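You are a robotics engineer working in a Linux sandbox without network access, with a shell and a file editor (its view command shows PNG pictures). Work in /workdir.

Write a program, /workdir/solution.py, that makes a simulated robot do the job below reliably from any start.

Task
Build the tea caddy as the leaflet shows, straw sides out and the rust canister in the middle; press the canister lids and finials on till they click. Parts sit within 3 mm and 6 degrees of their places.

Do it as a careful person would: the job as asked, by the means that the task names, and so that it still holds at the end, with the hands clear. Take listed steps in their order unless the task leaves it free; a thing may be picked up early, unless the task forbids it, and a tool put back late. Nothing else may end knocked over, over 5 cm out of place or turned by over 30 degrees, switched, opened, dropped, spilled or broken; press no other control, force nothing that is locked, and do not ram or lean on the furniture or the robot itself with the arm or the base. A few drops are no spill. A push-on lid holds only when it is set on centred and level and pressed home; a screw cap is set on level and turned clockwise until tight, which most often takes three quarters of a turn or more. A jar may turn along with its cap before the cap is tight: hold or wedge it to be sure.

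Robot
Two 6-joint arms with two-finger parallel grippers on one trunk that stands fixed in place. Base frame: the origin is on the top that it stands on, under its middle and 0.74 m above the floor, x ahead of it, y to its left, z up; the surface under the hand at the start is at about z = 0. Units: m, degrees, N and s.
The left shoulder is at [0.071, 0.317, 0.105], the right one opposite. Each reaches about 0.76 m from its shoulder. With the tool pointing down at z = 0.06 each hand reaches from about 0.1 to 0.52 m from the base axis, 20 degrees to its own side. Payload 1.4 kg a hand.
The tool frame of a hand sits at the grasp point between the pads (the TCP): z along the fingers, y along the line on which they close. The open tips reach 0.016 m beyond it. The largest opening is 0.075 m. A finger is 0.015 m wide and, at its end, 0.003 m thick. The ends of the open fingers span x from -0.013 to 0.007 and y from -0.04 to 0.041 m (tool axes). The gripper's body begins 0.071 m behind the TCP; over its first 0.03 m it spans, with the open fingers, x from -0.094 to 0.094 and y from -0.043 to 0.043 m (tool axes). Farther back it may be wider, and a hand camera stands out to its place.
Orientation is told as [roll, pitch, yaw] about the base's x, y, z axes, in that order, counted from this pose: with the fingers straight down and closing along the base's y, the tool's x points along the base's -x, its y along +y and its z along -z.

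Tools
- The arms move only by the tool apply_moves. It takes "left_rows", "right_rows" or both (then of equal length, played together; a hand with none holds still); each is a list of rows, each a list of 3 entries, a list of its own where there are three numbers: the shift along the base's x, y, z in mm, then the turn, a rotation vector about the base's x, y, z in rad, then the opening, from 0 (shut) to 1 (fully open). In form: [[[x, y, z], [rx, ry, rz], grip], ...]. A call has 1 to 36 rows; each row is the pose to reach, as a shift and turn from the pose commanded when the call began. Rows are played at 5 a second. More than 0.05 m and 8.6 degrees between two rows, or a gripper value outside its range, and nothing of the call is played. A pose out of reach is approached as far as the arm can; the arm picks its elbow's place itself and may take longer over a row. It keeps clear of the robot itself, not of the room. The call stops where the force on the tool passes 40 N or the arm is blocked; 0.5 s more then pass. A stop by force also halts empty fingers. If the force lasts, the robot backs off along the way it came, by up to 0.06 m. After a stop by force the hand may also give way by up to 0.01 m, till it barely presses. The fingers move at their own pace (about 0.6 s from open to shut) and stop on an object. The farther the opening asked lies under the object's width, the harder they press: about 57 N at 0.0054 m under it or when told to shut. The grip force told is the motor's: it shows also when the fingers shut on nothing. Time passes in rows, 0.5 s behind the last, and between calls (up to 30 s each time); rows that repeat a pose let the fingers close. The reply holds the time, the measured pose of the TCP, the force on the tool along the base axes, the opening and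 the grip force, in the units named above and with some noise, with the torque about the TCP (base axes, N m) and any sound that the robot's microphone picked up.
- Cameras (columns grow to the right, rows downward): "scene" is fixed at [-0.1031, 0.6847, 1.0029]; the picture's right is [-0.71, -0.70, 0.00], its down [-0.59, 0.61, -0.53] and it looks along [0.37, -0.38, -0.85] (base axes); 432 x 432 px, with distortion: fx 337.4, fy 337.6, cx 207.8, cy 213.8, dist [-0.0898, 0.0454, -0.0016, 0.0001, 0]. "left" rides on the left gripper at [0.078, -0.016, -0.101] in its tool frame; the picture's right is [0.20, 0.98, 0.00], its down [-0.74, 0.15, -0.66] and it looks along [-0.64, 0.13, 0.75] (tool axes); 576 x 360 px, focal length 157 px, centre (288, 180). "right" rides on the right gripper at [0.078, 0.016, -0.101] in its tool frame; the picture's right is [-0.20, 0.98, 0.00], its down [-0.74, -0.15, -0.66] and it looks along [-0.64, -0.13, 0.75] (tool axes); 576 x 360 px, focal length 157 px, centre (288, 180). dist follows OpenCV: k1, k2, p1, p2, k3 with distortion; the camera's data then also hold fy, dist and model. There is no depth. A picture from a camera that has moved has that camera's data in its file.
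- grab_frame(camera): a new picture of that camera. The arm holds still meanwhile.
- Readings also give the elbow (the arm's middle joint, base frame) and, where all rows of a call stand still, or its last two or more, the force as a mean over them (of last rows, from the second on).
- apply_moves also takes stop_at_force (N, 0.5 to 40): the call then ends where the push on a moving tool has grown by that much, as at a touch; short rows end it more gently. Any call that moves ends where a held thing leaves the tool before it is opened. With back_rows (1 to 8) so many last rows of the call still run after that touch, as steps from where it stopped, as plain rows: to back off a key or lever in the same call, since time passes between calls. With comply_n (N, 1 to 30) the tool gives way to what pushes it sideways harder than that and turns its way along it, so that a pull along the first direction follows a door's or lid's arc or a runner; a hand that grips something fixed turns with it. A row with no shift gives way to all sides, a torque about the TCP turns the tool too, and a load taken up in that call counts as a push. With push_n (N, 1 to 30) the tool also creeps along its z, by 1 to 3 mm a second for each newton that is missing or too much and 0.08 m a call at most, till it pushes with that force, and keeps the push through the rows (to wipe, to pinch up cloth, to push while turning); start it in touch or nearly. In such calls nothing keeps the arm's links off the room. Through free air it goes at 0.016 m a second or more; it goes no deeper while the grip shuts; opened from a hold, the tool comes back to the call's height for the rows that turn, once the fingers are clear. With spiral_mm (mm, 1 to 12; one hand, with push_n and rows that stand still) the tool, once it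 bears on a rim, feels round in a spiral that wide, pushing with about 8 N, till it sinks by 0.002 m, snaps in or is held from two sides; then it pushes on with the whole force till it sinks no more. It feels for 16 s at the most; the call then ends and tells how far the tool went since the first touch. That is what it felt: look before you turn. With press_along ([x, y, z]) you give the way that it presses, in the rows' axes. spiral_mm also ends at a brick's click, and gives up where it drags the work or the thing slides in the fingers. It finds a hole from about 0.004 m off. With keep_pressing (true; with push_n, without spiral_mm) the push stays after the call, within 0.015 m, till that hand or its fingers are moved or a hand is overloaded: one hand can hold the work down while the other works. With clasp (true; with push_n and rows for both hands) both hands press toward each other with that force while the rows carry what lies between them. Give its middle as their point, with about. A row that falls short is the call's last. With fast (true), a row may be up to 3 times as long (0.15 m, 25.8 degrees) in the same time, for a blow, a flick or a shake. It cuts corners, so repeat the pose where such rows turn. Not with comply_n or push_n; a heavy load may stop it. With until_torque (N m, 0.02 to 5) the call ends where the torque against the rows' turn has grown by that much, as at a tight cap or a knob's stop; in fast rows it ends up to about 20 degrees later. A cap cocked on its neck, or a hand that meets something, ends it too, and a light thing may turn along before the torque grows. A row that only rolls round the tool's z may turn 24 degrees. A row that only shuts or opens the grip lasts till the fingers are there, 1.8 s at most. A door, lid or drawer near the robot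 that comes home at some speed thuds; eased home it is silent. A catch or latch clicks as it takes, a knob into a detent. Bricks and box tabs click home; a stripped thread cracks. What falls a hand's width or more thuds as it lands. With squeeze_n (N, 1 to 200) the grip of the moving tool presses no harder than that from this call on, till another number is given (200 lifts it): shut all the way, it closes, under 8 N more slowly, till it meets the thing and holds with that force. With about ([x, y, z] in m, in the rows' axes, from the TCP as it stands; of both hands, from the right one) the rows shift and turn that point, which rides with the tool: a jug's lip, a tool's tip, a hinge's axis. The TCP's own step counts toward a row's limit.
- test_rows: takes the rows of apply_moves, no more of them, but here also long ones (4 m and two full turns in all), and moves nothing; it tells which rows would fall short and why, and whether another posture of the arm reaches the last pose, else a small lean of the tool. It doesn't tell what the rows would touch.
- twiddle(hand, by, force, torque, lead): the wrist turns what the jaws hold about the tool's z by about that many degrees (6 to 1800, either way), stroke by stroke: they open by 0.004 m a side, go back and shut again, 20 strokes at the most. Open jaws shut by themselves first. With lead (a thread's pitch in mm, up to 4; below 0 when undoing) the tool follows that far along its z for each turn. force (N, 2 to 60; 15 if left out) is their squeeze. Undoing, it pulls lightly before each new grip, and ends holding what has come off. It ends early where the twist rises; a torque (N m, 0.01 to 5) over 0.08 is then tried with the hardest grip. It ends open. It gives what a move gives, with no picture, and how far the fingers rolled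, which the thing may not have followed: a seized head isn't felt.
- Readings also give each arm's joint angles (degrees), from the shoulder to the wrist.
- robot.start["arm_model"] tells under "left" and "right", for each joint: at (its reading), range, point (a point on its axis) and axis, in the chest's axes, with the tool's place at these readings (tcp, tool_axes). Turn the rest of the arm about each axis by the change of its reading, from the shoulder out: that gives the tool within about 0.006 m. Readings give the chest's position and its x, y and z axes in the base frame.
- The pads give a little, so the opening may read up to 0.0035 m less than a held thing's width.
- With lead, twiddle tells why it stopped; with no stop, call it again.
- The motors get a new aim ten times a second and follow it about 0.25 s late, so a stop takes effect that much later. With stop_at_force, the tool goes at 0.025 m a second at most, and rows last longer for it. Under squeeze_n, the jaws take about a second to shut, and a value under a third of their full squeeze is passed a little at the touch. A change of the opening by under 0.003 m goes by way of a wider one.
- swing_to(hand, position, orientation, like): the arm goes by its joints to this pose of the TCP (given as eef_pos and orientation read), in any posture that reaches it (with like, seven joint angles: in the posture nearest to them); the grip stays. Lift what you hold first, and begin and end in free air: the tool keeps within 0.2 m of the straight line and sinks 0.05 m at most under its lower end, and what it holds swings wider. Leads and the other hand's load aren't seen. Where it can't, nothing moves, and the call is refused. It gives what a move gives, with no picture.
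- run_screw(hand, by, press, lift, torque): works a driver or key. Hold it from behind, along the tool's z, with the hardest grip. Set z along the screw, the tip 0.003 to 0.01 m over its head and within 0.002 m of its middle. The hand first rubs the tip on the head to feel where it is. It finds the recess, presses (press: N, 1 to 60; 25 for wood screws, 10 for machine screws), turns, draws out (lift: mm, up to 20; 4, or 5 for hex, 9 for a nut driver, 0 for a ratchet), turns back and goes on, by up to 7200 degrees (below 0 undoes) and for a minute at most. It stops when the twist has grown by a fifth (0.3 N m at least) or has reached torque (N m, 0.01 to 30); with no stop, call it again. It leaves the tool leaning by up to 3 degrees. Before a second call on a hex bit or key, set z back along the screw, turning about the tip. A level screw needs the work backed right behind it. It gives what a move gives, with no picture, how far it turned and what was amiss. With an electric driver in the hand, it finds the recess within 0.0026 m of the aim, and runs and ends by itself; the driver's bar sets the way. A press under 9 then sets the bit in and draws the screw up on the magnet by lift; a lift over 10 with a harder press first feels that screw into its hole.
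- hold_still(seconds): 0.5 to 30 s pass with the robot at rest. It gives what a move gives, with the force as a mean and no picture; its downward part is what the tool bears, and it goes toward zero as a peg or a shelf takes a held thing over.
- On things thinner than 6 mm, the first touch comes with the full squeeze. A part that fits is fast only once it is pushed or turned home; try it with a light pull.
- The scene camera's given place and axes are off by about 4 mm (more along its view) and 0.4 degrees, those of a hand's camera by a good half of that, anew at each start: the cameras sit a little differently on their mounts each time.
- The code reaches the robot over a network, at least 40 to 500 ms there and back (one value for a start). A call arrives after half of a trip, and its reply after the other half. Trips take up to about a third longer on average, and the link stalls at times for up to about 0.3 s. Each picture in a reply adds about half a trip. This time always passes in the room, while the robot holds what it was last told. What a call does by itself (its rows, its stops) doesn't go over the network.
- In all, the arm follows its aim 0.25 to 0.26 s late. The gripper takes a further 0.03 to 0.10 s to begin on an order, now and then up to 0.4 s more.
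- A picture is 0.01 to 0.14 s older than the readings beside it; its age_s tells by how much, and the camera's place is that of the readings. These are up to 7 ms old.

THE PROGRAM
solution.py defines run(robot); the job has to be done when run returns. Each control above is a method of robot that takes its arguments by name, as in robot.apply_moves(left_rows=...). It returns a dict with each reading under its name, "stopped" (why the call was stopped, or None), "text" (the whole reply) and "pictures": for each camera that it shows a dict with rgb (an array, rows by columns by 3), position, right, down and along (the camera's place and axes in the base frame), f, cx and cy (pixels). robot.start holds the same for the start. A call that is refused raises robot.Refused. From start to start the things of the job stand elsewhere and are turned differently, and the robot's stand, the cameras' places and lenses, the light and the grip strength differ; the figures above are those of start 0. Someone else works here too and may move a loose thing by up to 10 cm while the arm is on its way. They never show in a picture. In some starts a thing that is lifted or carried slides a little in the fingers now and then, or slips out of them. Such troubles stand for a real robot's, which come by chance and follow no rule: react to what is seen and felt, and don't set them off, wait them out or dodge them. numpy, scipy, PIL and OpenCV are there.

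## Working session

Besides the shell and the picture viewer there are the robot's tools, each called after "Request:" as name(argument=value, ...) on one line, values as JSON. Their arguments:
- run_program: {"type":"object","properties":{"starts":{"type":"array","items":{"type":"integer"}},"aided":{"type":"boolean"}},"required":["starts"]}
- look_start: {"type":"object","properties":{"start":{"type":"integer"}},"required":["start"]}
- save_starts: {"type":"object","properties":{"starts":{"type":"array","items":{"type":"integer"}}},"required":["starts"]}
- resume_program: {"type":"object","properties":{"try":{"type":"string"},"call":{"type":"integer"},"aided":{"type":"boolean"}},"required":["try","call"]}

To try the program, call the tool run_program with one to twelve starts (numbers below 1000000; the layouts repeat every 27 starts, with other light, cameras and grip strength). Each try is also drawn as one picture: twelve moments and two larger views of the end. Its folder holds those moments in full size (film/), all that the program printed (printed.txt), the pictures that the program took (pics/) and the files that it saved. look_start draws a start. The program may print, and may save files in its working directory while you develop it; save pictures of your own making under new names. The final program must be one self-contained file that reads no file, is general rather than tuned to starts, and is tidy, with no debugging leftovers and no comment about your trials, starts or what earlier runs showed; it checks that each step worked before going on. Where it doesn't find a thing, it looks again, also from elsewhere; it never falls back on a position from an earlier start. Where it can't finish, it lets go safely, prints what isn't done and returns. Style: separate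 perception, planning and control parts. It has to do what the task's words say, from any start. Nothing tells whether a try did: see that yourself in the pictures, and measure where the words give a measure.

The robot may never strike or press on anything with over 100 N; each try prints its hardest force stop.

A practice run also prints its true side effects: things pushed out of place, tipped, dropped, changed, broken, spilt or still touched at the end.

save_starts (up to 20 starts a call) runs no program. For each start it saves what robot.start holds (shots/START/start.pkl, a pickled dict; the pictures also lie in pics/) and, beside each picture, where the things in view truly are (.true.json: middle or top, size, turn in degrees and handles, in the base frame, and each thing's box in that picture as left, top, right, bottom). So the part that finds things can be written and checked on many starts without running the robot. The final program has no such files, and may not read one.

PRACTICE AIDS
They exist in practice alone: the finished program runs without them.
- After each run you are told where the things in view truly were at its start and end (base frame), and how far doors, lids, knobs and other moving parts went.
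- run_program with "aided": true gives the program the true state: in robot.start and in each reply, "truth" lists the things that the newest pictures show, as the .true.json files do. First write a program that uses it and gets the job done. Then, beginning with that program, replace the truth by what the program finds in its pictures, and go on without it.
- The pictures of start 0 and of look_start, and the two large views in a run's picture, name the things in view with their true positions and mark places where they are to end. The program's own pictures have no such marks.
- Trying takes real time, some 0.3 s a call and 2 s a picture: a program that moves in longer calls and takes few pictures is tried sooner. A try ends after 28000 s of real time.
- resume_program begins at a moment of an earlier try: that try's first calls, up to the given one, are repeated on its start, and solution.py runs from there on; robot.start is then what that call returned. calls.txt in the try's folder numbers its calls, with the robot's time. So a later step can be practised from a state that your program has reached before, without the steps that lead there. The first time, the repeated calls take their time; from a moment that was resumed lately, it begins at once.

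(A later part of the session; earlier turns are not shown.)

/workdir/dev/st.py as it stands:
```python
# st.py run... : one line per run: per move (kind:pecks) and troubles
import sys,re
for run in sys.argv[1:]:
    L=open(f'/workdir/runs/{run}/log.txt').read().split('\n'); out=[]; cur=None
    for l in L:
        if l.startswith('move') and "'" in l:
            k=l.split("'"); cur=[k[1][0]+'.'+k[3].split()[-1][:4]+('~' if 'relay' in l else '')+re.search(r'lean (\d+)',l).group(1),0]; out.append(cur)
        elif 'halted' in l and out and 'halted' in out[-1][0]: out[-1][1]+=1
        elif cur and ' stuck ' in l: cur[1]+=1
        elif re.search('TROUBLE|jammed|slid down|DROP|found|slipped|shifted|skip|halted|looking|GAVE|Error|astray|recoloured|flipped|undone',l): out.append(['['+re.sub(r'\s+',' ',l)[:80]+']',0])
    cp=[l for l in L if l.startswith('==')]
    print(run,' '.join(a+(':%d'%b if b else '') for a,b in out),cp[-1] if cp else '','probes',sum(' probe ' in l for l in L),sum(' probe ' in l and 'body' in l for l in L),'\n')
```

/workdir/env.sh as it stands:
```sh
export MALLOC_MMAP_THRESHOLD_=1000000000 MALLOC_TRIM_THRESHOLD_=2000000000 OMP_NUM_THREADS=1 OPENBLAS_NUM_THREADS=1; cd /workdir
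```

Request:
run_program(starts=[37,47,48,49])

```text
start 37: the program ran to its end; ended at 1180 s after 839 calls; force stops 0; side effects: none; picture: runs/033_start37/film.png
truly, at the start (base frame, m): caddy plinth middle [0.383, 0.248, 0.048], turned -87.0 degrees; teal tea canister middle [0.361, 0.46, 0.021], turned -3.0 degrees; rust tea canister middle [0.492, 0.407, 0.021], turned -142.0 degrees; golden tea canister middle [0.283, 0.608, 0.021], turned 163.0 degrees; grooved post middle [0.478, 0.473, 0.03], turned -92.0 degrees; grooved post middle [0.378, 0.719, 0.03], turned 114.0 degrees; grooved post middle [0.256, 0.288, 0.03], turned -137.0 degrees; grooved post middle [0.148, 0.254, 0.03], turned -67.0 degrees; short straw panel middle [0.17, 0.477, 0.035], turned -93.0 degrees; short straw panel middle [0.21, 0.475, 0.035], turned -93.0 degrees; long straw panel middle [0.25, 0.473, 0.035], turned -93.0 degrees; long straw panel middle [0.29, 0.471, 0.035], turned -93.0 degrees; caddy collar middle [0.22, 0.029, 0.005], turned -171.0 degrees; sunburst lid middle [0.46, 0.038, 0.016], turned 120.0 degrees; canister lid middle [0.317, -0.206, 0.006], turned -156.0 degrees; canister lid middle [0.41, -0.237, 0.006], turned 78.0 degrees
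truly, at the end (base frame, m): caddy plinth middle [0.383, 0.248, 0.048], turned -87.0 degrees; grooved post middle [0.328, 0.324, 0.048], turned -87.0 degrees; grooved post middle [0.338, 0.165, 0.048], turned 1.0 degrees; long straw panel middle [0.334, 0.245, 0.048], turned -86.0 degrees; caddy collar middle [0.382, 0.248, 0.083], turned 94.0 degrees; sunburst lid middle [0.382, 0.248, 0.097], turned 93.0 degrees; brass finial middle [0.338, 0.165, 0.1], turned 25.0 degrees; brass finial middle [0.328, 0.325, 0.1], turned -12.0 degrees; brass finial middle [0.437, 0.171, 0.1], turned -146.0 degrees; brass finial middle [0.428, 0.331, 0.1], turned 75.0 degrees
undone []

start 47: the program ran to its end; ended at 1011 s after 826 calls; force stops 0; side effects: none; picture: runs/033_start47/film.png
truly, at the start (base frame, m): caddy plinth middle [0.243, 0.218, 0.048], turned 52.0 degrees; teal tea canister middle [0.561, 0.678, 0.021], turned -172.0 degrees; rust tea canister middle [0.195, 0.539, 0.021], turned -68.0 degrees; golden tea canister middle [0.356, 0.665, 0.021], turned -177.0 degrees; grooved post middle [0.136, 0.568, 0.03], turned -4.0 degrees; grooved post middle [0.304, 0.568, 0.03], turned 29.0 degrees; grooved post middle [0.614, 0.45, 0.03], turned -32.0 degrees; grooved post middle [0.395, 0.323, 0.03], turned -71.0 degrees; short straw panel middle [0.269, 0.462, 0.035], turned -93.0 degrees; short straw panel middle [0.309, 0.459, 0.035], turned -93.0 degrees; long straw panel middle [0.349, 0.457, 0.035], turned -93.0 degrees; long straw panel middle [0.388, 0.454, 0.035], turned -93.0 degrees; caddy collar middle [0.301, -0.03, 0.005], turned -90.0 degrees; sunburst lid middle [0.455, -0.009, 0.016], turned 71.0 degrees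; canister lid middle [0.37, -0.2, 0.006], turned -91.0 degrees; canister lid middle [0.154, -0.017, 0.006], turned -10.0 degrees
truly, at the end (base frame, m): caddy plinth middle [0.243, 0.218, 0.048], turned 52.0 degrees; grooved post middle [0.233, 0.124, 0.048], turned -126.0 degrees; grooved post middle [0.155, 0.185, 0.048], turned -40.0 degrees; grooved post middle [0.332, 0.25, 0.048], turned -128.0 degrees; short straw panel middle [0.194, 0.154, 0.048], turned -38.0 degrees; long straw panel middle [0.282, 0.187, 0.048], turned 52.0 degrees; caddy collar middle [0.244, 0.218, 0.083], turned 52.0 degrees; sunburst lid middle [0.243, 0.218, 0.097], turned -128.0 degrees; brass finial middle [0.155, 0.185, 0.1], turned -2.0 degrees; brass finial middle [0.332, 0.25, 0.1], turned 50.0 degrees; brass finial middle [0.253, 0.312, 0.1], turned 143.0 degrees; brass finial middle [0.233, 0.124, 0.1], turned 126.0 degrees
undone []

start 48: the program ran to its end; ended at 915 s after 665 calls; force stops 0; side effects: none; picture: runs/033_start48/film.png
truly, at the start (base frame, m): caddy plinth middle [0.34, 0.23, 0.048], turned -90.0 degrees; teal tea canister middle [0.152, 0.433, 0.021], turned 174.0 degrees; rust tea canister middle [0.587, 0.508, 0.021], turned 177.0 degrees; golden tea canister middle [0.378, 0.665, 0.021], turned 141.0 degrees; grooved post middle [0.256, 0.59, 0.03], turned -147.0 degrees; grooved post middle [0.453, 0.537, 0.03], turned -86.0 degrees; grooved post middle [0.507, 0.155, 0.03], turned -48.0 degrees; grooved post middle [0.197, 0.319, 0.03], turned 102.0 degrees; short straw panel middle [0.378, 0.437, 0.035], turned -99.0 degrees; short straw panel middle [0.418, 0.43, 0.035], turned -99.0 degrees; long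 straw panel middle [0.457, 0.424, 0.035], turned -99.0 degrees; long straw panel middle [0.497, 0.418, 0.035], turned -99.0 degrees; caddy collar middle [0.348, 0.021, 0.005], turned 6.0 degrees; sunburst lid middle [0.515, -0.008, 0.016], turned 90.0 degrees; canister lid middle [0.346, -0.132, 0.006], turned 113.0 degrees; canister lid middle [0.611, -0.089, 0.006], turned 57.0 degrees
truly, at the end (base frame, m): caddy plinth middle [0.34, 0.23, 0.048], turned -90.0 degrees; grooved post middle [0.29, 0.31, 0.048], turned -180.0 degrees; grooved post middle [0.39, 0.15, 0.048], turned -3.0 degrees; grooved post middle [0.29, 0.15, 0.048], turned 176.0 degrees; short straw panel middle [0.341, 0.15, 0.048], turned 1.0 degrees; long straw panel middle [0.29, 0.23, 0.048], turned -90.0 degrees; caddy collar middle [0.34, 0.229, 0.083], turned -90.0 degrees; sunburst lid middle [0.34, 0.229, 0.097], turned 90.0 degrees; brass finial middle [0.39, 0.15, 0.1], turned -150.0 degrees; brass finial middle [0.29, 0.15, 0.1], turned 139.0 degrees; brass finial middle [0.29, 0.31, 0.1], turned 94.0 degrees; brass finial middle [0.39, 0.31, 0.1], turned -43.0 degrees
undone []

start 49: the program ran to its end; ended at 1013 s after 822 calls; force stops 0; side effects: none; picture: runs/033_start49/film.png
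truly, at the start (base frame, m): caddy plinth middle [0.378, 0.233, 0.048], turned 178.0 degrees; teal tea canister middle [0.521, 0.661, 0.021], turned 58.0 degrees; rust tea canister middle [0.148, 0.388, 0.021], turned -122.0 degrees; golden tea canister middle [0.416, 0.694, 0.021], turned -116.0 degrees; grooved post middle [0.261, 0.56, 0.03], turned 156.0 degrees; grooved post middle [0.111, 0.526, 0.03], turned 17.0 degrees; grooved post middle [0.507, 0.469, 0.03], turned -88.0 degrees; grooved post middle [0.491, 0.555, 0.03], turned -150.0 degrees; short straw panel middle [0.294, 0.447, 0.035], turned -102.0 degrees; short straw panel middle [0.333, 0.439, 0.035], turned -102.0 degrees; long straw panel middle [0.373, 0.431, 0.035], turned -102.0 degrees; long straw panel middle [0.412, 0.423, 0.035], turned -102.0 degrees; caddy collar middle [0.32, 0.022, 0.005], turned -80.0 degrees; sunburst lid middle [0.506, -0.063, 0.016], turned -146.0 degrees; canister lid middle [0.437, -0.323, 0.006], turned 151.0 degrees; canister lid middle [0.16, -0.067, 0.006], turned 148.0 degrees
truly, at the end (base frame, m): caddy plinth middle [0.378, 0.233, 0.048], turned 178.0 degrees; grooved post middle [0.299, 0.285, 0.048], turned 87.0 degrees; grooved post middle [0.296, 0.185, 0.048], turned -91.0 degrees; grooved post middle [0.456, 0.18, 0.048], turned 177.0 degrees; short straw panel middle [0.297, 0.236, 0.048], turned -92.0 degrees; long straw panel middle [0.376, 0.183, 0.048], turned -2.0 degrees; caddy collar middle [0.378, 0.233, 0.083], turned -2.0 degrees; sunburst lid middle [0.379, 0.232, 0.097], turned -2.0 degrees; brass finial middle [0.296, 0.186, 0.1], turned -163.0 degrees; brass finial middle [0.299, 0.285, 0.1], turned 62.0 degrees; brass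 finial middle [0.456, 0.18, 0.1], turned -118.0 degrees; brass finial middle [0.459, 0.28, 0.1], turned -165.0 degrees
undone []
```

```bash
cd /workdir; . ./env.sh; python dev/st.py 033_start37 033_start47 033_start48 033_start49
```

```text
033_start37 [26 found 23] l.cani0 [32 shifted? teal canister False] [32 shifted? teal canister False] [32 shifted? teal canister False] [32 TROUBLE the teal canister is not where it was] [39 found again teal canister at [428.1 429.4 0.3] from [355.7 461.9]] l.cani0 l.cani5 l.cani0 l.lid25:3 r.lid~0 l.lid0:2 r.lid~25 l.lid0:1 l.post5 l.post10 l.post10 l.post10 l.pane5 l.pane~0:1 l.pane5 l.pane0 l.pane5 l.coll0 l.fini0 l.fini5 l.fini15 r.fini~10 l.fini10:4 l.lid10 [undone []] == checkpoint 837 t=1174 cpu=179 real=1989 probes 32 13 

033_start47 [26 found 23] l.cani~40 l.cani0:6 l.cani0 [160 slipped? True] l.cani0 l.lid0 r.lid20 r.lid~0 l.lid0:1 l.post5 l.post5 l.post5 l.post~30 l.post5 l.pane0 l.pane5 l.pane0 l.pane5 l.coll0 l.fini0 l.fini5 l.fini0 l.fini10 l.lid10 [undone []] == checkpoint 824 t=1002 cpu=162 real=1712 probes 88 2 

033_start48 [26 found 23] l.cani0 l.cani30 l.cani15 l.lid15 l.lid10 r.lid~35 l.lid0 l.post5 l.post5 l.post10 l.post15 l.pane5 l.pane5 l.pane0 l.pane10 l.coll5 l.fini5 l.fini5 l.fini10 l.fini10 l.lid30 [undone []] == checkpoint 663 t=908 cpu=158 real=1532 probes 58 14 

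033_start49 [26 found 23] l.cani~35 l.cani0 l.cani0:1 l.cani20 l.lid0 r.lid~0 l.lid0:3 r.lid~0 l.lid5 l.post5 l.post5:1 l.post15 l.post20 l.pane5 l.pane25 l.pane5 l.pane0 l.coll5 l.fini5 l.fini5 l.fini15 l.fini15 r.lid~20 l.lid10 [undone []] == checkpoint 820 t=1007 cpu=179 real=1708 probes 98 8 
```

View /workdir/runs/033_start37/film.png

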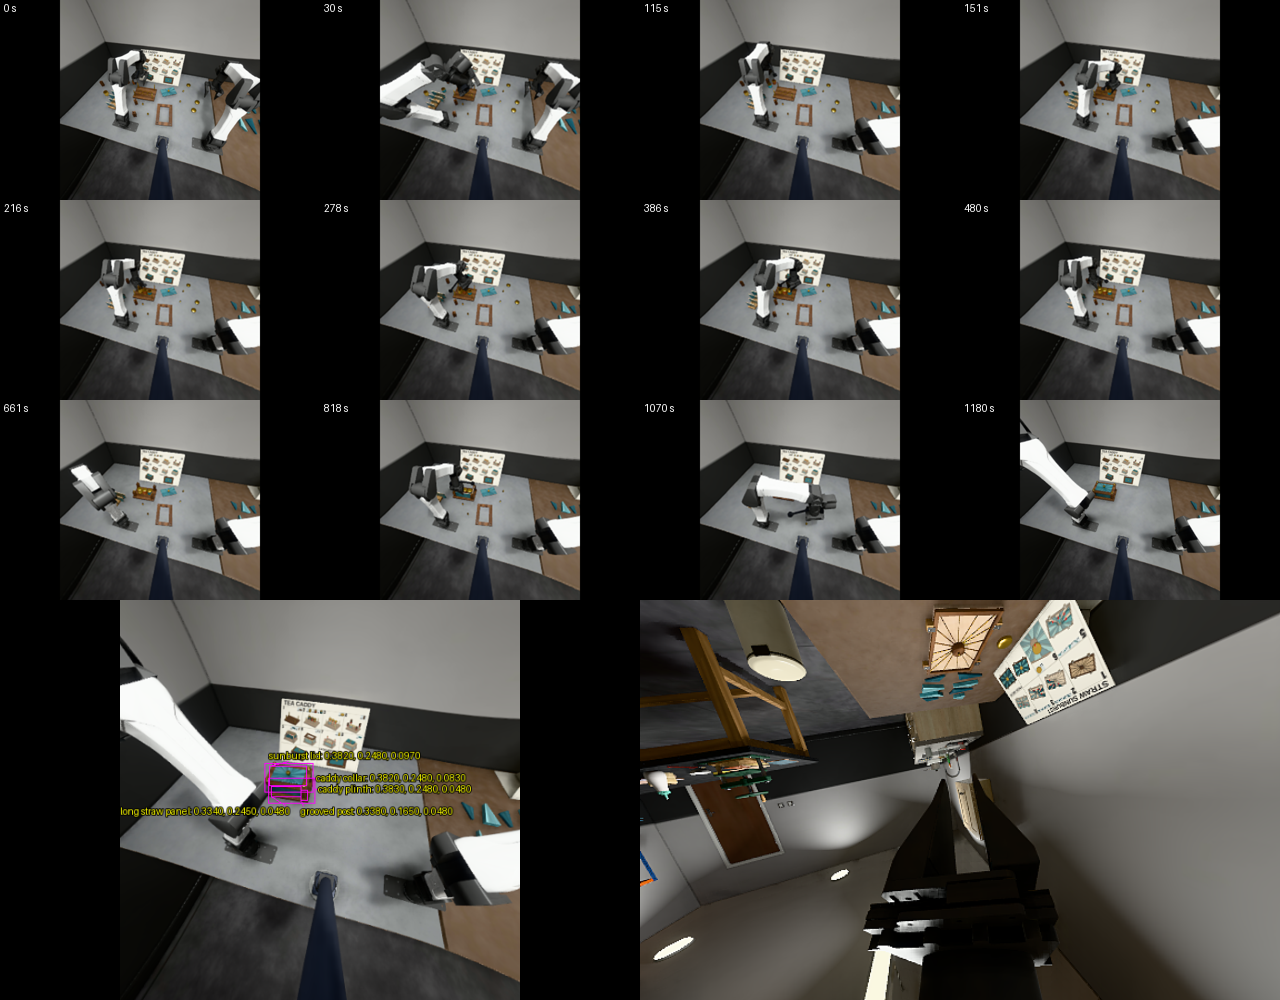

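Request:
run_program(starts=[35,53,86,78,83,92])

```text
start 35: the program ran to its end; ended at 1058 s after 702 calls; force stops 0; side effects: none; picture: runs/034_start35/film.png
truly, at the start (base frame, m): caddy plinth middle [0.221, 0.139, 0.048], turned -159.0 degrees; teal tea canister middle [0.477, 0.269, 0.021], turned 90.0 degrees; rust tea canister middle [0.276, 0.6, 0.021], turned -149.0 degrees; golden tea canister middle [0.488, 0.355, 0.021], turned -120.0 degrees; grooved post middle [0.327, 0.51, 0.03], turned -62.0 degrees; grooved post middle [0.193, 0.365, 0.03], turned -122.0 degrees; grooved post middle [0.454, 0.539, 0.03], turned -126.0 degrees; grooved post middle [0.455, 0.106, 0.03], turned -49.0 degrees; short straw panel middle [0.256, 0.36, 0.035], turned -87.0 degrees; short straw panel middle [0.296, 0.363, 0.035], turned -87.0 degrees; long straw panel middle [0.336, 0.365, 0.035], turned -87.0 degrees; long straw panel middle [0.376, 0.367, 0.035], turned -87.0 degrees; caddy collar middle [0.262, -0.133, 0.005], turned -84.0 degrees; sunburst lid middle [0.463, -0.052, 0.016], turned -93.0 degrees; canister lid middle [0.32, -0.286, 0.006], turned -22.0 degrees; canister lid middle [0.231, -0.297, 0.006], turned -106.0 degrees
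truly, at the end (base frame, m): caddy plinth middle [0.221, 0.139, 0.048], turned -159.0 degrees; rust tea canister middle [0.22, 0.139, 0.039], turned 141.0 degrees; golden tea canister middle [0.264, 0.155, 0.039], turned -55.0 degrees; grooved post middle [0.164, 0.063, 0.048], turned -157.0 degrees; grooved post middle [0.277, 0.215, 0.048], turned -159.0 degrees; grooved post middle [0.128, 0.157, 0.048], turned -158.0 degrees; grooved post middle [0.313, 0.121, 0.048], turned -72.0 degrees; short straw panel middle [0.296, 0.168, 0.048], turned 112.0 degrees; short straw panel middle [0.146, 0.109, 0.048], turned -69.0 degrees; long straw panel middle [0.238, 0.093, 0.048], turned 21.0 degrees; caddy collar middle [0.22, 0.138, 0.083], turned 21.0 degrees; sunburst lid middle [0.22, 0.139, 0.097], turned 21.0 degrees; canister lid middle [0.178, 0.122, 0.061], turned 35.0 degrees; canister lid middle [0.22, 0.139, 0.061], turned 79.0 degrees; canister lid middle [0.264, 0.155, 0.061], turned -22.0 degrees; brass finial middle [0.277, 0.215, 0.1], turned -90.0 degrees
undone []

start 53: the program ran to its end; ended at 1246 s after 898 calls; force stops 0; side effects: none; picture: runs/034_start53/film.png
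truly, at the start (base frame, m): caddy plinth middle [0.257, 0.236, 0.048], turned 75.0 degrees; teal tea canister middle [0.483, 0.448, 0.021], turned -7.0 degrees; rust tea canister middle [0.121, 0.415, 0.021], turned 100.0 degrees; golden tea canister middle [0.37, 0.621, 0.021], turned -9.0 degrees; grooved post middle [0.576, 0.702, 0.03], turned 75.0 degrees; grooved post middle [0.539, 0.512, 0.03], turned 104.0 degrees; grooved post middle [0.134, 0.533, 0.03], turned 41.0 degrees; grooved post middle [0.454, 0.571, 0.03], turned 37.0 degrees; short straw panel middle [0.285, 0.467, 0.035], turned -94.0 degrees; short straw panel middle [0.325, 0.464, 0.035], turned -94.0 degrees; long straw panel middle [0.365, 0.461, 0.035], turned -94.0 degrees; long straw panel middle [0.405, 0.458, 0.035], turned -94.0 degrees; caddy collar middle [0.297, -0.017, 0.005], turned -95.0 degrees; sunburst lid middle [0.462, 0.036, 0.016], turned 3.0 degrees; canister lid middle [0.116, 0.072, 0.006], turned -7.0 degrees; canister lid middle [0.363, -0.194, 0.006], turned 48.0 degrees
truly, at the end (base frame, m): caddy plinth middle [0.257, 0.236, 0.048], turned 75.0 degrees; grooved post middle [0.23, 0.326, 0.048], turned 76.0 degrees; grooved post middle [0.188, 0.171, 0.048], turned 75.0 degrees; grooved post middle [0.285, 0.146, 0.048], turned -17.0 degrees; short straw panel middle [0.237, 0.159, 0.048], turned -15.0 degrees; caddy collar middle [0.258, 0.236, 0.083], turned -105.0 degrees; sunburst lid middle [0.259, 0.237, 0.097], turned 75.0 degrees; brass finial middle [0.326, 0.3, 0.1], turned -60.0 degrees; brass finial middle [0.188, 0.172, 0.1], turned -60.0 degrees; brass finial middle [0.285, 0.146, 0.1], turned -33.0 degrees; brass finial middle [0.23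, 0.326, 0.1], turned 118.0 degrees
undone []

start 86: the program ran to its end; ended at 1481 s after 904 calls; force stops 0; side effects: none; picture: runs/034_start86/film.png
truly, at the start (base frame, m): caddy plinth middle [0.252, 0.211, 0.048], turned -11.0 degrees; teal tea canister middle [0.422, 0.485, 0.021], turned -99.0 degrees; rust tea canister middle [0.329, 0.62, 0.021], turned -10.0 degrees; golden tea canister middle [0.482, 0.417, 0.021], turned 8.0 degrees; grooved post middle [0.473, 0.659, 0.03], turned 111.0 degrees; grooved post middle [0.474, 0.243, 0.03], turned 161.0 degrees; grooved post middle [0.134, 0.422, 0.012], turned -52.0 degrees; grooved post middle [0.525, 0.626, 0.03], turned 56.0 degrees; short straw panel middle [0.216, 0.451, 0.035], turned -117.0 degrees; short straw panel middle [0.251, 0.432, 0.035], turned -117.0 degrees; long straw panel middle [0.287, 0.414, 0.035], turned -117.0 degrees; long straw panel middle [0.322, 0.395, 0.035], turned -117.0 degrees; caddy collar middle [0.223, -0.026, 0.005], turned -64.0 degrees; sunburst lid middle [0.45, -0.037, 0.016], turned -81.0 degrees; canister lid middle [0.465, -0.174, 0.006], turned 147.0 degrees; canister lid middle [0.578, -0.274, 0.006], turned -150.0 degrees
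truly, at the end (base frame, m): caddy plinth middle [0.252, 0.211, 0.048], turned -11.0 degrees; grooved post middle [0.321, 0.147, 0.048], turned 77.0 degrees; grooved post middle [0.164, 0.178, 0.048], turned -11.0 degrees; long straw panel middle [0.242, 0.162, 0.048], turned -11.0 degrees; caddy collar middle [0.253, 0.211, 0.083], turned -11.0 degrees; sunburst lid middle [0.253, 0.211, 0.097], turned 169.0 degrees; brass finial middle [0.34, 0.245, 0.1], turned -98.0 degrees; brass finial middle [0.164, 0.178, 0.1], turned 77.0 degrees; brass finial middle [0.321, 0.147, 0.1], turned -4.0 degrees
undone []

start 78: the program ran to its end; ended at 1424 s after 858 calls; force stops 0; side effects: none; picture: runs/034_start78/film.png
truly, at the start (base frame, m): caddy plinth middle [0.323, 0.214, 0.048], turned -83.0 degrees; teal tea canister middle [0.243, 0.612, 0.021], turned 48.0 degrees; rust tea canister middle [0.469, 0.501, 0.021], turned 99.0 degrees; golden tea canister middle [0.545, 0.467, 0.021], turned 59.0 degrees; grooved post middle [0.493, 0.589, 0.03], turned -98.0 degrees; grooved post middle [0.455, 0.701, 0.03], turned -164.0 degrees; grooved post middle [0.285, 0.392, 0.03], turned 71.0 degrees; grooved post middle [0.481, 0.226, 0.03], turned 99.0 degrees; short straw panel middle [0.275, 0.48, 0.035], turned -98.0 degrees; short straw panel middle [0.314, 0.474, 0.035], turned -98.0 degrees; long straw panel middle [0.354, 0.469, 0.035], turned -98.0 degrees; long straw panel middle [0.393, 0.463, 0.035], turned -98.0 degrees; caddy collar middle [0.297, -0.015, 0.005], turned -87.0 degrees; sunburst lid middle [0.434, -0.084, 0.016], turned 93.0 degrees; canister lid middle [0.146, -0.248, 0.006], turned 3.0 degrees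; canister lid middle [0.611, -0.071, 0.006], turned 169.0 degrees
truly, at the end (base frame, m): caddy plinth middle [0.323, 0.214, 0.048], turned -83.0 degrees; grooved post middle [0.383, 0.141, 0.048], turned -89.0 degrees; grooved post middle [0.284, 0.128, 0.048], turned -174.0 degrees; grooved post middle [0.264, 0.287, 0.048], turned 99.0 degrees; short straw panel middle [0.334, 0.135, 0.048], turned 8.0 degrees; long straw panel middle [0.274, 0.208, 0.048], turned -83.0 degrees; caddy collar middle [0.323, 0.213, 0.083], turned -83.0 degrees; sunburst lid middle [0.323, 0.213, 0.097], turned 97.0 degrees; brass finial middle [0.264, 0.287, 0.1], turned -82.0 degrees; brass finial middle [0.363, 0.299, 0.1], turned -101.0 degrees; brass finial middle [0.383, 0.141, 0.1], turned -120.0 degrees; brass finial middle [0.283, 0.128, 0.1], turned -114.0 degrees; thick pale wedge middle [0.295, -0.577, 0.009], turned 178.0 degrees
undone []

start 83: the program ran to its end; ended at 949 s after 699 calls; force stops 0; side effects: none; picture: runs/034_start83/film.png
truly, at the start (base frame, m): caddy plinth middle [0.224, 0.239, 0.048], turned -92.0 degrees; teal tea canister middle [0.319, 0.607, 0.021], turned 140.0 degrees; rust tea canister middle [0.424, 0.638, 0.021], turned 4.0 degrees; golden tea canister middle [0.544, 0.583, 0.021], turned 82.0 degrees; grooved post middle [0.283, 0.677, 0.03], turned 62.0 degrees; grooved post middle [0.506, 0.481, 0.03], turned -137.0 degrees; grooved post middle [0.434, 0.563, 0.03], turned 108.0 degrees; grooved post middle [0.499, 0.285, 0.03], turned -35.0 degrees; short straw panel middle [0.202, 0.408, 0.035], turned -67.0 degrees; short straw panel middle [0.239, 0.424, 0.035], turned -67.0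 degrees; long straw panel middle [0.275, 0.44, 0.035], turned -67.0 degrees; long straw panel middle [0.312, 0.455, 0.035], turned -67.0 degrees; caddy collar middle [0.258, -0.034, 0.005], turned -120.0 degrees; sunburst lid middle [0.471, -0.024, 0.016], turned 50.0 degrees; canister lid middle [0.209, -0.214, 0.006], turned -51.0 degrees; canister lid middle [0.346, -0.23, 0.006], turned -23.0 degrees
truly, at the end (base frame, m): caddy plinth middle [0.224, 0.239, 0.048], turned -92.0 degrees; grooved post middle [0.176, 0.321, 0.048], turned -95.0 degrees; grooved post middle [0.271, 0.157, 0.048], turned 92.0 degrees; grooved post middle [0.171, 0.161, 0.048], turned -93.0 degrees; long straw panel middle [0.173, 0.241, 0.048], turned -92.0 degrees; caddy collar middle [0.223, 0.24, 0.083], turned -92.0 degrees; sunburst lid middle [0.223, 0.239, 0.097], turned 88.0 degrees; brass finial middle [0.177, 0.321, 0.1], turned 8.0 degrees; brass finial middle [0.171, 0.161, 0.1], turned -106.0 degrees; brass finial middle [0.271, 0.157, 0.1], turned -3.0 degrees; brass finial middle [0.277, 0.317, 0.1], turned 8.0 degrees
undone []

start 92: the program ran to its end; ended at 1528 s after 952 calls; force stops 0; side effects: none; picture: runs/034_start92/film.png
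truly, at the start (base frame, m): caddy plinth middle [0.334, 0.265, 0.048], turned 94.0 degrees; teal tea canister middle [0.459, 0.471, 0.021], turned 108.0 degrees; rust tea canister middle [0.266, 0.756, 0.021], turned -176.0 degrees; golden tea canister middle [0.464, 0.57, 0.021], turned 79.0 degrees; grooved post middle [0.55, 0.523, 0.03], turned 60.0 degrees; grooved post middle [0.491, 0.352, 0.03], turned -126.0 degrees; grooved post middle [0.147, 0.262, 0.03], turned -36.0 degrees; grooved post middle [0.522, 0.194, 0.03], turned 124.0 degrees; short straw panel middle [0.251, 0.547, 0.035], turned -127.0 degrees; short straw panel middle [0.283, 0.523, 0.035], turned -127.0 degrees; long straw panel middle [0.315, 0.499, 0.035], turned -127.0 degrees; long straw panel middle [0.347, 0.475, 0.035], turned -127.0 degrees; caddy collar middle [0.22, -0.013, 0.005], turned 85.0 degrees; sunburst lid middle [0.452, 0.002, 0.016], turned -89.0 degrees; canister lid middle [0.502, -0.279, 0.006], turned -55.0 degrees; canister lid middle [0.454, -0.202, 0.006], turned -51.0 degrees
truly, at the end (base frame, m): caddy plinth middle [0.334, 0.265, 0.048], turned 94.0 degrees; grooved post middle [0.389, 0.188, 0.048], turned 2.0 degrees; grooved post middle [0.29, 0.182, 0.048], turned 4.0 degrees; grooved post middle [0.279, 0.341, 0.048], turned -176.0 degrees; short straw panel middle [0.34, 0.185, 0.048], turned 4.0 degrees; long straw panel middle [0.285, 0.261, 0.048], turned -86.0 degrees; caddy collar middle [0.334, 0.265, 0.083], turned 94.0 degrees; sunburst lid middle [0.334, 0.265, 0.097], turned -86.0 degrees; brass finial middle [0.379, 0.348, 0.1], turned 152.0 degrees; brass finial middle [0.279, 0.342, 0.1], turned 65.0 degrees; brass finial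 middle [0.289, 0.182, 0.1], turned -25.0 degrees; brass finial middle [0.389, 0.188, 0.1], turned 50.0 degrees; panel rack middle [0.298, 0.511, 0.009], turned -127.0 degrees
undone []
```

```bash
cd /workdir; . ./env.sh; python dev/st.py 034_start35 034_start53 034_start86 034_start78 034_start83 034_start92
```

```text
034_start35 [26 found 23] l.cani5 l.cani0 l.cani0:2 r.lid10 [133 shifted? canister lid False] [133 shifted? canister lid False] [133 shifted? canister lid False] [133 TROUBLE the canister lid is not where it was] [140 found again canister lid at [ 293.8 -356.2 -0.0] from [ 319.2 -288.7]] r.lid10:1 r.lid10 r.lid15 l.post5:1 l.post5 l.post10 l.post10 l.pane5 l.pane5 l.pane5 l.pane5 l.coll10 l.fini5 l.fini5 l.fini5 r.fini20 r.lid20 [undone []] == checkpoint 699 t=1046 cpu=171 real=1851 probes 60 4 

034_start53 [26 found 23] l.cani5 l.cani0 l.cani5 [92 shifted? golden canister False] [92 shifted? golden canister False] [92 shifted? golden canister False] [92 TROUBLE the golden canister is not where it was] [100 found again golden canister at [407.3 713.1 0.4] from [364.5 626.0]] l.cani25 l.lid0 r.lid~0 l.lid0:2 r.lid~25 l.lid0 [295 halted stopped in row 10 (left hand): the held thing left the tool; the comm] [295 TROUBLE the canister lid is not where it was] [302 found again canister lid at [138.9 2.8 -0.1] from [216.5 78.4]] l.lid0 l.post5:1 l.post10:1 [423 slid down 4.2] l.post20:1 l.post~50 l.post5 l.pane0 l.pane5 l.pane0 l.pane0 l.coll0 [725 shifted? plinth False] [725 shifted? plinth False] [725 shifted? plinth False] l.fini5 l.fini5 l.fini5 l.fini10 l.lid10 [undone []] == checkpoint 896 t=1240 cpu=200 real=2064 probes 139 8 

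034_start86 [26 found 23] l.cani0 l.cani0 l.cani5 r.lid~0 l.lid0 r.lid~15 [195 shifted? canister lid False] [195 shifted? canister lid False] [195 shifted? canister lid False] [195 TROUBLE the canister lid is not where it was] [202 found again canister lid at [ 639.4 -322.8 0.3] from [ 569.3 -276.9]] r.lid~15 l.lid0 r.lid~30 l.lid0 l.post5 l.post25 l.post30:2 l.post~80 r.post~45 [492 shifted? post False] [492 shifted? post False] [492 shifted? post False] l.post0 l.pane0 l.pane0 l.pane0 [653 slid down 3.7] l.pane~15 l.pane0 l.coll0 l.fini5 l.fini5 l.fini5 l.fini20 l.lid10 [undone []] == checkpoint 902 t=1474 cpu=237 real=2362 probes 141 22 

034_start78 [26 found 23] l.cani0 l.cani10:1 l.cani15 r.lid~0 l.lid0:1 r.lid~0 [191 halted None row 3 (row 3: the arm would meet the robot's body; short by 0.01]:5 [197 TROUBLE the right arm was stopped] r.lid~25 l.lid5 r.lid~30 l.lid0 [291 shifted? canister lid False] [291 shifted? canister lid False] [291 shifted? canister lid False] [291 TROUBLE the canister lid is not where it was] [299 found again canister lid at [ 65.2 -14.1 1.1] from [159.8 -19.2]] r.lid~30 l.lid0 l.post5 l.post10 l.post25 l.post30 [485 slid down 4.2] l.pane5 l.pane~5 l.pane5 l.pane5:1 l.pane10 l.coll0 l.fini5:2 l.fini10 l.fini5 l.fini5 r.lid~0 l.lid10 [undone []] == checkpoint 856 t=1417 cpu=196 real=2388 probes 58 8 

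034_start83 [26 recoloured] [26 recoloured] [26 found 23] l.cani0 [33 shifted? teal canister False] [33 shifted? teal canister False] [33 shifted? teal canister False] [33 TROUBLE the teal canister is not where it was] [40 found again teal canister at [371.6 673.0 -0.2] from [339.0 590.0]] l.cani15 l.cani15 l.cani30 l.lid20 r.lid20 r.lid~0 l.lid0 l.post10 l.post10 l.post10 l.post10 l.pane5 l.pane5 l.pane5 l.pane5 l.coll5 [525 shifted? plinth False] [525 shifted? plinth False] [525 shifted? plinth False] l.fini5 l.fini5 l.fini10 l.fini15 l.lid20 [undone []] == checkpoint 697 t=943 cpu=172 real=1707 probes 88 15 

034_start92 [26 found 23] l.cani0 l.cani25:2 l.cani5 r.lid~0 l.lid0:5 r.lid~0 l.lid5 r.lid~5 l.lid0 l.post5 l.post10 l.post20:1 r.post~35 [530 shifted? post False] [530 shifted? post False] [530 shifted? post False] l.post5 l.pane0 l.pane~5 l.pane5 l.pane5 l.pane5 l.coll0 l.fini5 l.fini0 l.fini25 l.fini30:8 l.lid10 [undone []] == checkpoint 950 t=1520 cpu=206 real=2643 probes 110 79 
```

```bash
cd /workdir; . ./env.sh; cat src/j_hands.py
```

```text
# =============================================================================
# Control: taking parts and setting them down
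# =============================================================================

PARKED = np.array([(swing, lift, elbow, 82, 90, 0) for lift, elbow in ((-25, 60), (10, 48)) for swing in (-70, -40, -120, -10)]) * DEG


class Builder:
    """Takes parts, sets them down and presses them home, looking before and after each."""

    def __init__(self, robot):
        self.scene = Scene(robot.start)
        self.arms = {side: Arm(robot, self.scene, side) for side in self.scene.hands}

    def look(self, arm):
        """Takes a picture and fits the scene to it. A held thing whose pattern has moved may have slid in the fingers."""
        scene, picture = self.scene, arm.look()
        scene.locate(picture)
        slid = arm.load and not arm.load.edge_on and not picture.repeats(arm.snapshot, picture.owners(picture.own, 1) == 0)
        if slid:
            scene.loosen(arm.load, in_grip(0.15, 0, 0.8, 0.8, 0.15), arm.hand.hanging)
        if not arm.load:
            scene.observe(picture, [arm.hand.gripper])
        scene.observe(picture)
        if slid and arm.load.seen and arm.load.surprise > 6:
            scene.loosen(arm.load, in_grip(0.4, 0, 3, 3, 0.3), arm.hand.hanging)
            scene.fit(picture, arm.load, arm.load.quality - 0.03)
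            trace("slid far")
        if not slid or arm.load.seen is not False:
            arm.snapshot = picture
        picture.slid = slid
        return picture

    def confirm(self, arm, thing):
        """Looks whether a thing, and what the hand holds, are about where they are thought to be."""
        scene, picture, root = self.scene, self.look(arm), thing.root
        for spread in (in_grip(0.5, 0.1, 4, 4, 0.3), in_grip(3, 0.1, 10, 15, 1)):
            if arm.snapshot is not picture:
                if scene.retry(picture, arm.load, arm.load, spread, arm.hand.hanging):
                    arm.snapshot = picture
                trace("slipped? %s" % arm.load.seen)
        if root is arm.load:
            return
        pile = scene.riding_on(root)
        for loose, spread in ((root, spreads(3, 0, 0, 1.5)), (root, spreads(10, 0, 0, 5)), (arm.hand, spreads(3, 3, 1, 1))):
            if scene.missed(root):
                plainest = max((thing for thing in pile if thing.seen is False), key=lambda thing: thing.showing)
                if scene.retry(picture, plainest, loose, spread):
                    scene.observe(picture, pile)
                trace("shifted? %s %s" % (root.kind.name, not scene.missed(root)))
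        if scene.missed(root) and scene.gone(picture, root):
            raise Lost(root)

    def park(self, arm, extra=()):
        """Draws an arm up and swings it aside, as far as the room allows."""
        for posture in PARKED[np.argsort(-np.minimum(arm.room(extra).clearance(PARKED), 0.028), kind="stable")]:
            with contextlib.suppress(Trouble):
                return size(arm.hand.angles - posture) < 0.2 or arm.travel(posture)

    def make_way(self, arm, *tools):
        """Parks the other arm clear of where this one is, and of where it will be with its tool at or above these poses."""
        postures = [arm.room().lofted(arm.hand.angles_for(tool)[0][0], tool[2, 3] + more) for tool in tools for more in (0, 0.11)]
        for other in self.arms.values():
            if other is not arm and not other.load:
                self.park(other, [piece for angles in [arm.hand.angles, *postures] for piece in body_of(arm.hand, angles)])

    def take(self, move):
        arm, thing, grip, width = self.arms[move.side], move.thing, move.grip, move.width
        hand, stood = arm.hand, thing.pose

        def tool(height):
            return withdrawn(off_the_table(thing.pose @ grip), height, stood)

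        self.make_way(arm, tool(0))
        arm.reach(tool(Options.RISE), 0.125)
        arm.grip(width + 2 * Options.BERTH)
        self.confirm(arm, thing)
        trace("above", self, arm, thing, hand.pose)
        arm.reach(tool(Options.RISE))
        self.confirm(arm, thing)
        trace("take", self, arm, thing, tool(Options.RISE))
        arm.settle(tool(Options.RISE), 2 * MM)
        arm.slide(tool(0.002))
        self.confirm(arm, thing)
        trace("take0", self, arm, thing, tool(0))
        arm.settle(tool(0), 1.1 * MM)
        arm.grip(width + 2 * Options.GAP)
        arm.settle(tool(0), 1.1 * MM, tries=2)
        if size(gap(hand.pose, tool(0))[:3]) > 8 * MM:
            raise Trouble("the " + arm.side + " hand cannot get at the " + thing.kind.name)
        arm.grip(0)
        trace("gripped", self, arm, thing, tool(0))
        if not max(width - 5 * MM, 0.4 * width) < hand.width < width + 2 * MM:
            arm.grip(width + 2 * Options.BERTH)
            raise Lost(thing if thing.seen is False and not self.scene.missed(thing.root) else thing.root)
        local = inverse(hand.pose) @ thing.pose
        across = local[:3, :3] @ grip[:3, 1]
        local = nudged(local @ grip, np.r_[0, 0, 0, np.cross(across, (0, 1, 0))])
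        local[1, 3] = 0
        self.scene.put(thing, hand.pose @ local @ inverse(grip), in_grip(0.5, 0.2, 0.4, 0.7, 0.4), hand, hand.hanging)
        arm.load, thing.width = thing, width
        arm.slide(raised(hand.pose, 0.006), 0.003, free=False)
        arm.slide(withdrawn(hand.pose, 0.02, stood), 0.006)
        if stood[2, 3] > 0.01:  # From the plinth it must come straight up, past the rods.
            arm.lift(0.06)
        self.look(arm)
        trace("lifted", self, arm, thing, hand.pose)

    def set_down(self, arm, seat):
        """Puts the held thing on a seat, lets go, and notes whether it sits there."""
        fitting = Fitting(self, arm, seat)
        if not (fitting.attempt(6) or fitting.attempt(14)):
            raise Trouble("the " + seat.kind.name + " does not go in")
        thing = seat.part = self.release(arm, seat.base, seat.deep)
        place = seat.pose @ fitting.spin
        miss = gap(place, thing.pose)
        trace("off seat", self, arm, thing, miss)
        seat.done = seat.clicks or (miss[2] if seat.deep else size(miss[:3])) < 3 * MM
        if not seat.on:
            self.scene.put(thing, nudged(place, miss * (1, 1, 0, 0, 0, 1)), ON_TABLE)
        elif seat.done:
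            play = spreads(1, 0, 0, 10)
            self.scene.put(thing, nudged(place, np.clip(miss, -play, play)), spreads(0.35, 0.15, 0.25, 1), seat.base)

    def release(self, arm, base=None, guided=False):
        """Opens the fingers, draws them off and looks where the thing is. A guided thing cannot have moved sideways."""
        thing = arm.let_go()
        arm.open_around(thing.width)
        self.scene.put(thing, thing.pose, spreads(0.6, 1, 1, 1.5) if base else spreads(1, 1, 1, 1.5), base)
        trace("opened", self, arm, thing, arm.hand.pose)
        top = (apply(thing.pose, thing.shape.balls[:, :3])[:, 2] + thing.shape.balls[:, 3]).max()
        arm.lift(max(top + 0.022 - arm.hand.pose[2, 3], 0.03))
        picture = self.look(arm)
        if thing.seen is False:
            self.scene.retry(picture, thing, thing, spreads(0.3, 6, 1, 1) if guided else spreads(3, 6, 4, 4))
        trace("left", self, arm, thing, arm.hand.pose)
        return thing


class Fitting:
    """Brings a held part down onto its seat. Where it snags, it is lifted, looked at and tried a little aside."""

    def __init__(self, builder, arm, seat):
        self.builder, self.scene, self.arm, self.seat, self.part, self.spin = builder, builder.scene, arm, seat, arm.load, None

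    def goal(self, height):
        return self.seat.entry if height > 0.03 else self.seat.pose

    def tool(self, height, peck=(0, 0, 0)):
        """The pose of the tool with the part at this height over its seat, shifted and turned by the peck."""
        return raised(self.goal(height) @ upright(*peck[:2], 0, peck[2]) @ self.spin, height) @ inverse(self.part.local)

    @property
    def height(self):
        return self.part.pose[2, 3] - (self.seat.pose @ self.spin)[2, 3]

    def check(self):
        self.builder.confirm(self.arm, self.seat.base or self.part)

    def press(self, force):
        self.arm.press(force, apply(self.part.pose, self.part.shape.centre))
        trace("press %d" % force, self.builder, self.arm, self.part, self.tool(0))

    def approach(self):
        for _ in range(3):
            self.spin = best_spin(self.scene, self.part, self.seat)
            if self.spin is None:
                raise Trouble("the " + self.part.kind.name + " is held so that it cannot be put in")
            meant = self.tool(0)
            self.builder.make_way(self.arm, meant)
            self.arm.reach(self.tool(self.seat.hover), meant[2, 3] - self.seat.pose[2, 3] + (0.11 if self.seat.on else 0.06))
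            self.check()
            trace("above", self.builder, self.arm, self.part, self.arm.hand.pose)
            if size(gap(meant, self.tool(0)) * (1, 1, 1, 0.2, 0.2, 0.2)) < 0.01:
                break
        self.arm.reach(self.tool(self.seat.hover))

    def twist(self):
        """Turns a round part by one step, since it may fit better in another turn."""
        turns = self.part.kind.turns
        costs = Options.to_set(self.scene, self.seat, [self.part], self.part).costs[self.arm.side][:, 0]
        now = abs(turns - self.spin).sum((1, 2)).argmin()
        step = min((now - 1, (now + 1) % len(turns)), key=costs.__getitem__)
        if np.isfinite(costs[step]):
            self.spin = turns[step]

    def attempt(self, tries):
        """Comes from well above and makes at most so many tries at each catch. Tells whether the part went home."""
        self.approach()
        self.arm.clicked, droop = False, self.arm.droop
        for catch in self.seat.catches:
            pecks = [Pecks(self.part.kind.feet) for _ in range(1 + self.part.kind.round)]
            for count, peck in enumerate(itertools.cycle(pecks)):
                if self.enter(catch, peck.best(), count > 0):
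                    break
                self.arm.droop = droop
                if count + 1 == tries:
                    self.arm.lift(self.seat.hover + 0.01 - self.height)
                    return False
                miss = inverse(self.goal(catch)) @ self.part.pose @ inverse(self.spin)
                peck.failed((*miss[:2, 3], yaw_of(miss)))
                if self.part.kind.round:
                    self.twist()
        if not self.seat.on:
            self.arm.slide(self.tool(0.003), 0.005)
            self.arm.slide(self.tool(-0.001), 0.002, free=False)
        self.press(0.5)
        if self.height > 2.5 * MM:  # It has come to rest early, so it has slid down in the fingers.
            trace("slid down %.1f" % (self.height / MM))
            hand = self.arm.hand
            self.scene.put(self.part, raised(self.part.pose, -self.height), in_grip(1, 0.2, 2, 2, 0.4), hand, hand.hanging)
        self.builder.look(self.arm)
        trace("seated", self.builder, self.arm, self.part, self.tool(0))
        return True

    def enter(self, catch, peck, again):
        """One try at passing a catch; after the last catch, at going home."""
        arm, free = self.arm, catch == self.seat.catches[0]
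        if again:
            self.scene.loosen(self.seat.base.root, spreads(0.3, 0, 0, 0.2))
            arm.slide(raised(arm.hand.pose, catch + 0.003 - self.height), 0.003, free=False)
        if again or free:
            arm.slide(self.tool(catch + 0.004, peck), 0.004, free)
            self.check()
            trace("entry", self.builder, arm, self.part, self.tool(catch + 0.004, peck))
        feet = apply(self.part.local @ inverse(self.spin), self.part.kind.feet)
        arm.settle(self.tool(catch + 0.003, peck), 0.8 * MM, feet, 4 if free else 1, free)
        trace("entry2", self.builder, arm, self.part, self.tool(catch + 0.003, peck))
        passed = max(catch - 0.0025, catch / 2)
        arm.slide(self.tool(catch - 0.006, peck), 0.002, free=False)
        trace("down %.1f" % (catch / MM), self.builder, arm, self.part, self.tool(catch))
        if self.height > passed and not arm.clicked:
            self.press(3)
        if self.height > passed and not arm.clicked:
            self.builder.look(arm)
            trace("stuck", self.builder, arm, self.part, self.tool(catch))
            return False
        return catch > self.seat.catches[-1] or self.go_home()

    def go_home(self):
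        arm, seat = self.arm, self.seat
        if self.height > 0.006:
            arm.slide(self.tool(0.003), 0.004, free=False)
            trace("down 3", self.builder, arm, self.part, self.tool(0))
        if self.height > 0.001 and not arm.clicked:
            arm.slide(self.tool(-0.002), 0.002, free=False)
            trace("down -2", self.builder, arm, self.part, self.tool(0))
        for force in (4, 8, 13, 19) if seat.clicks else (3, 6):
            if not arm.clicked and (seat.clicks or self.height > 1.5 * MM):
                self.press(force)
                self.scene.loosen(seat.base.root, spreads(0.3, 0, 0, 0.2))
        if seat.clicks and not arm.clicked:
            self.press(0)
        return arm.clicked if seat.clicks else self.height < max(2.5 * MM, 0.22 * seat.catches[-1])
```

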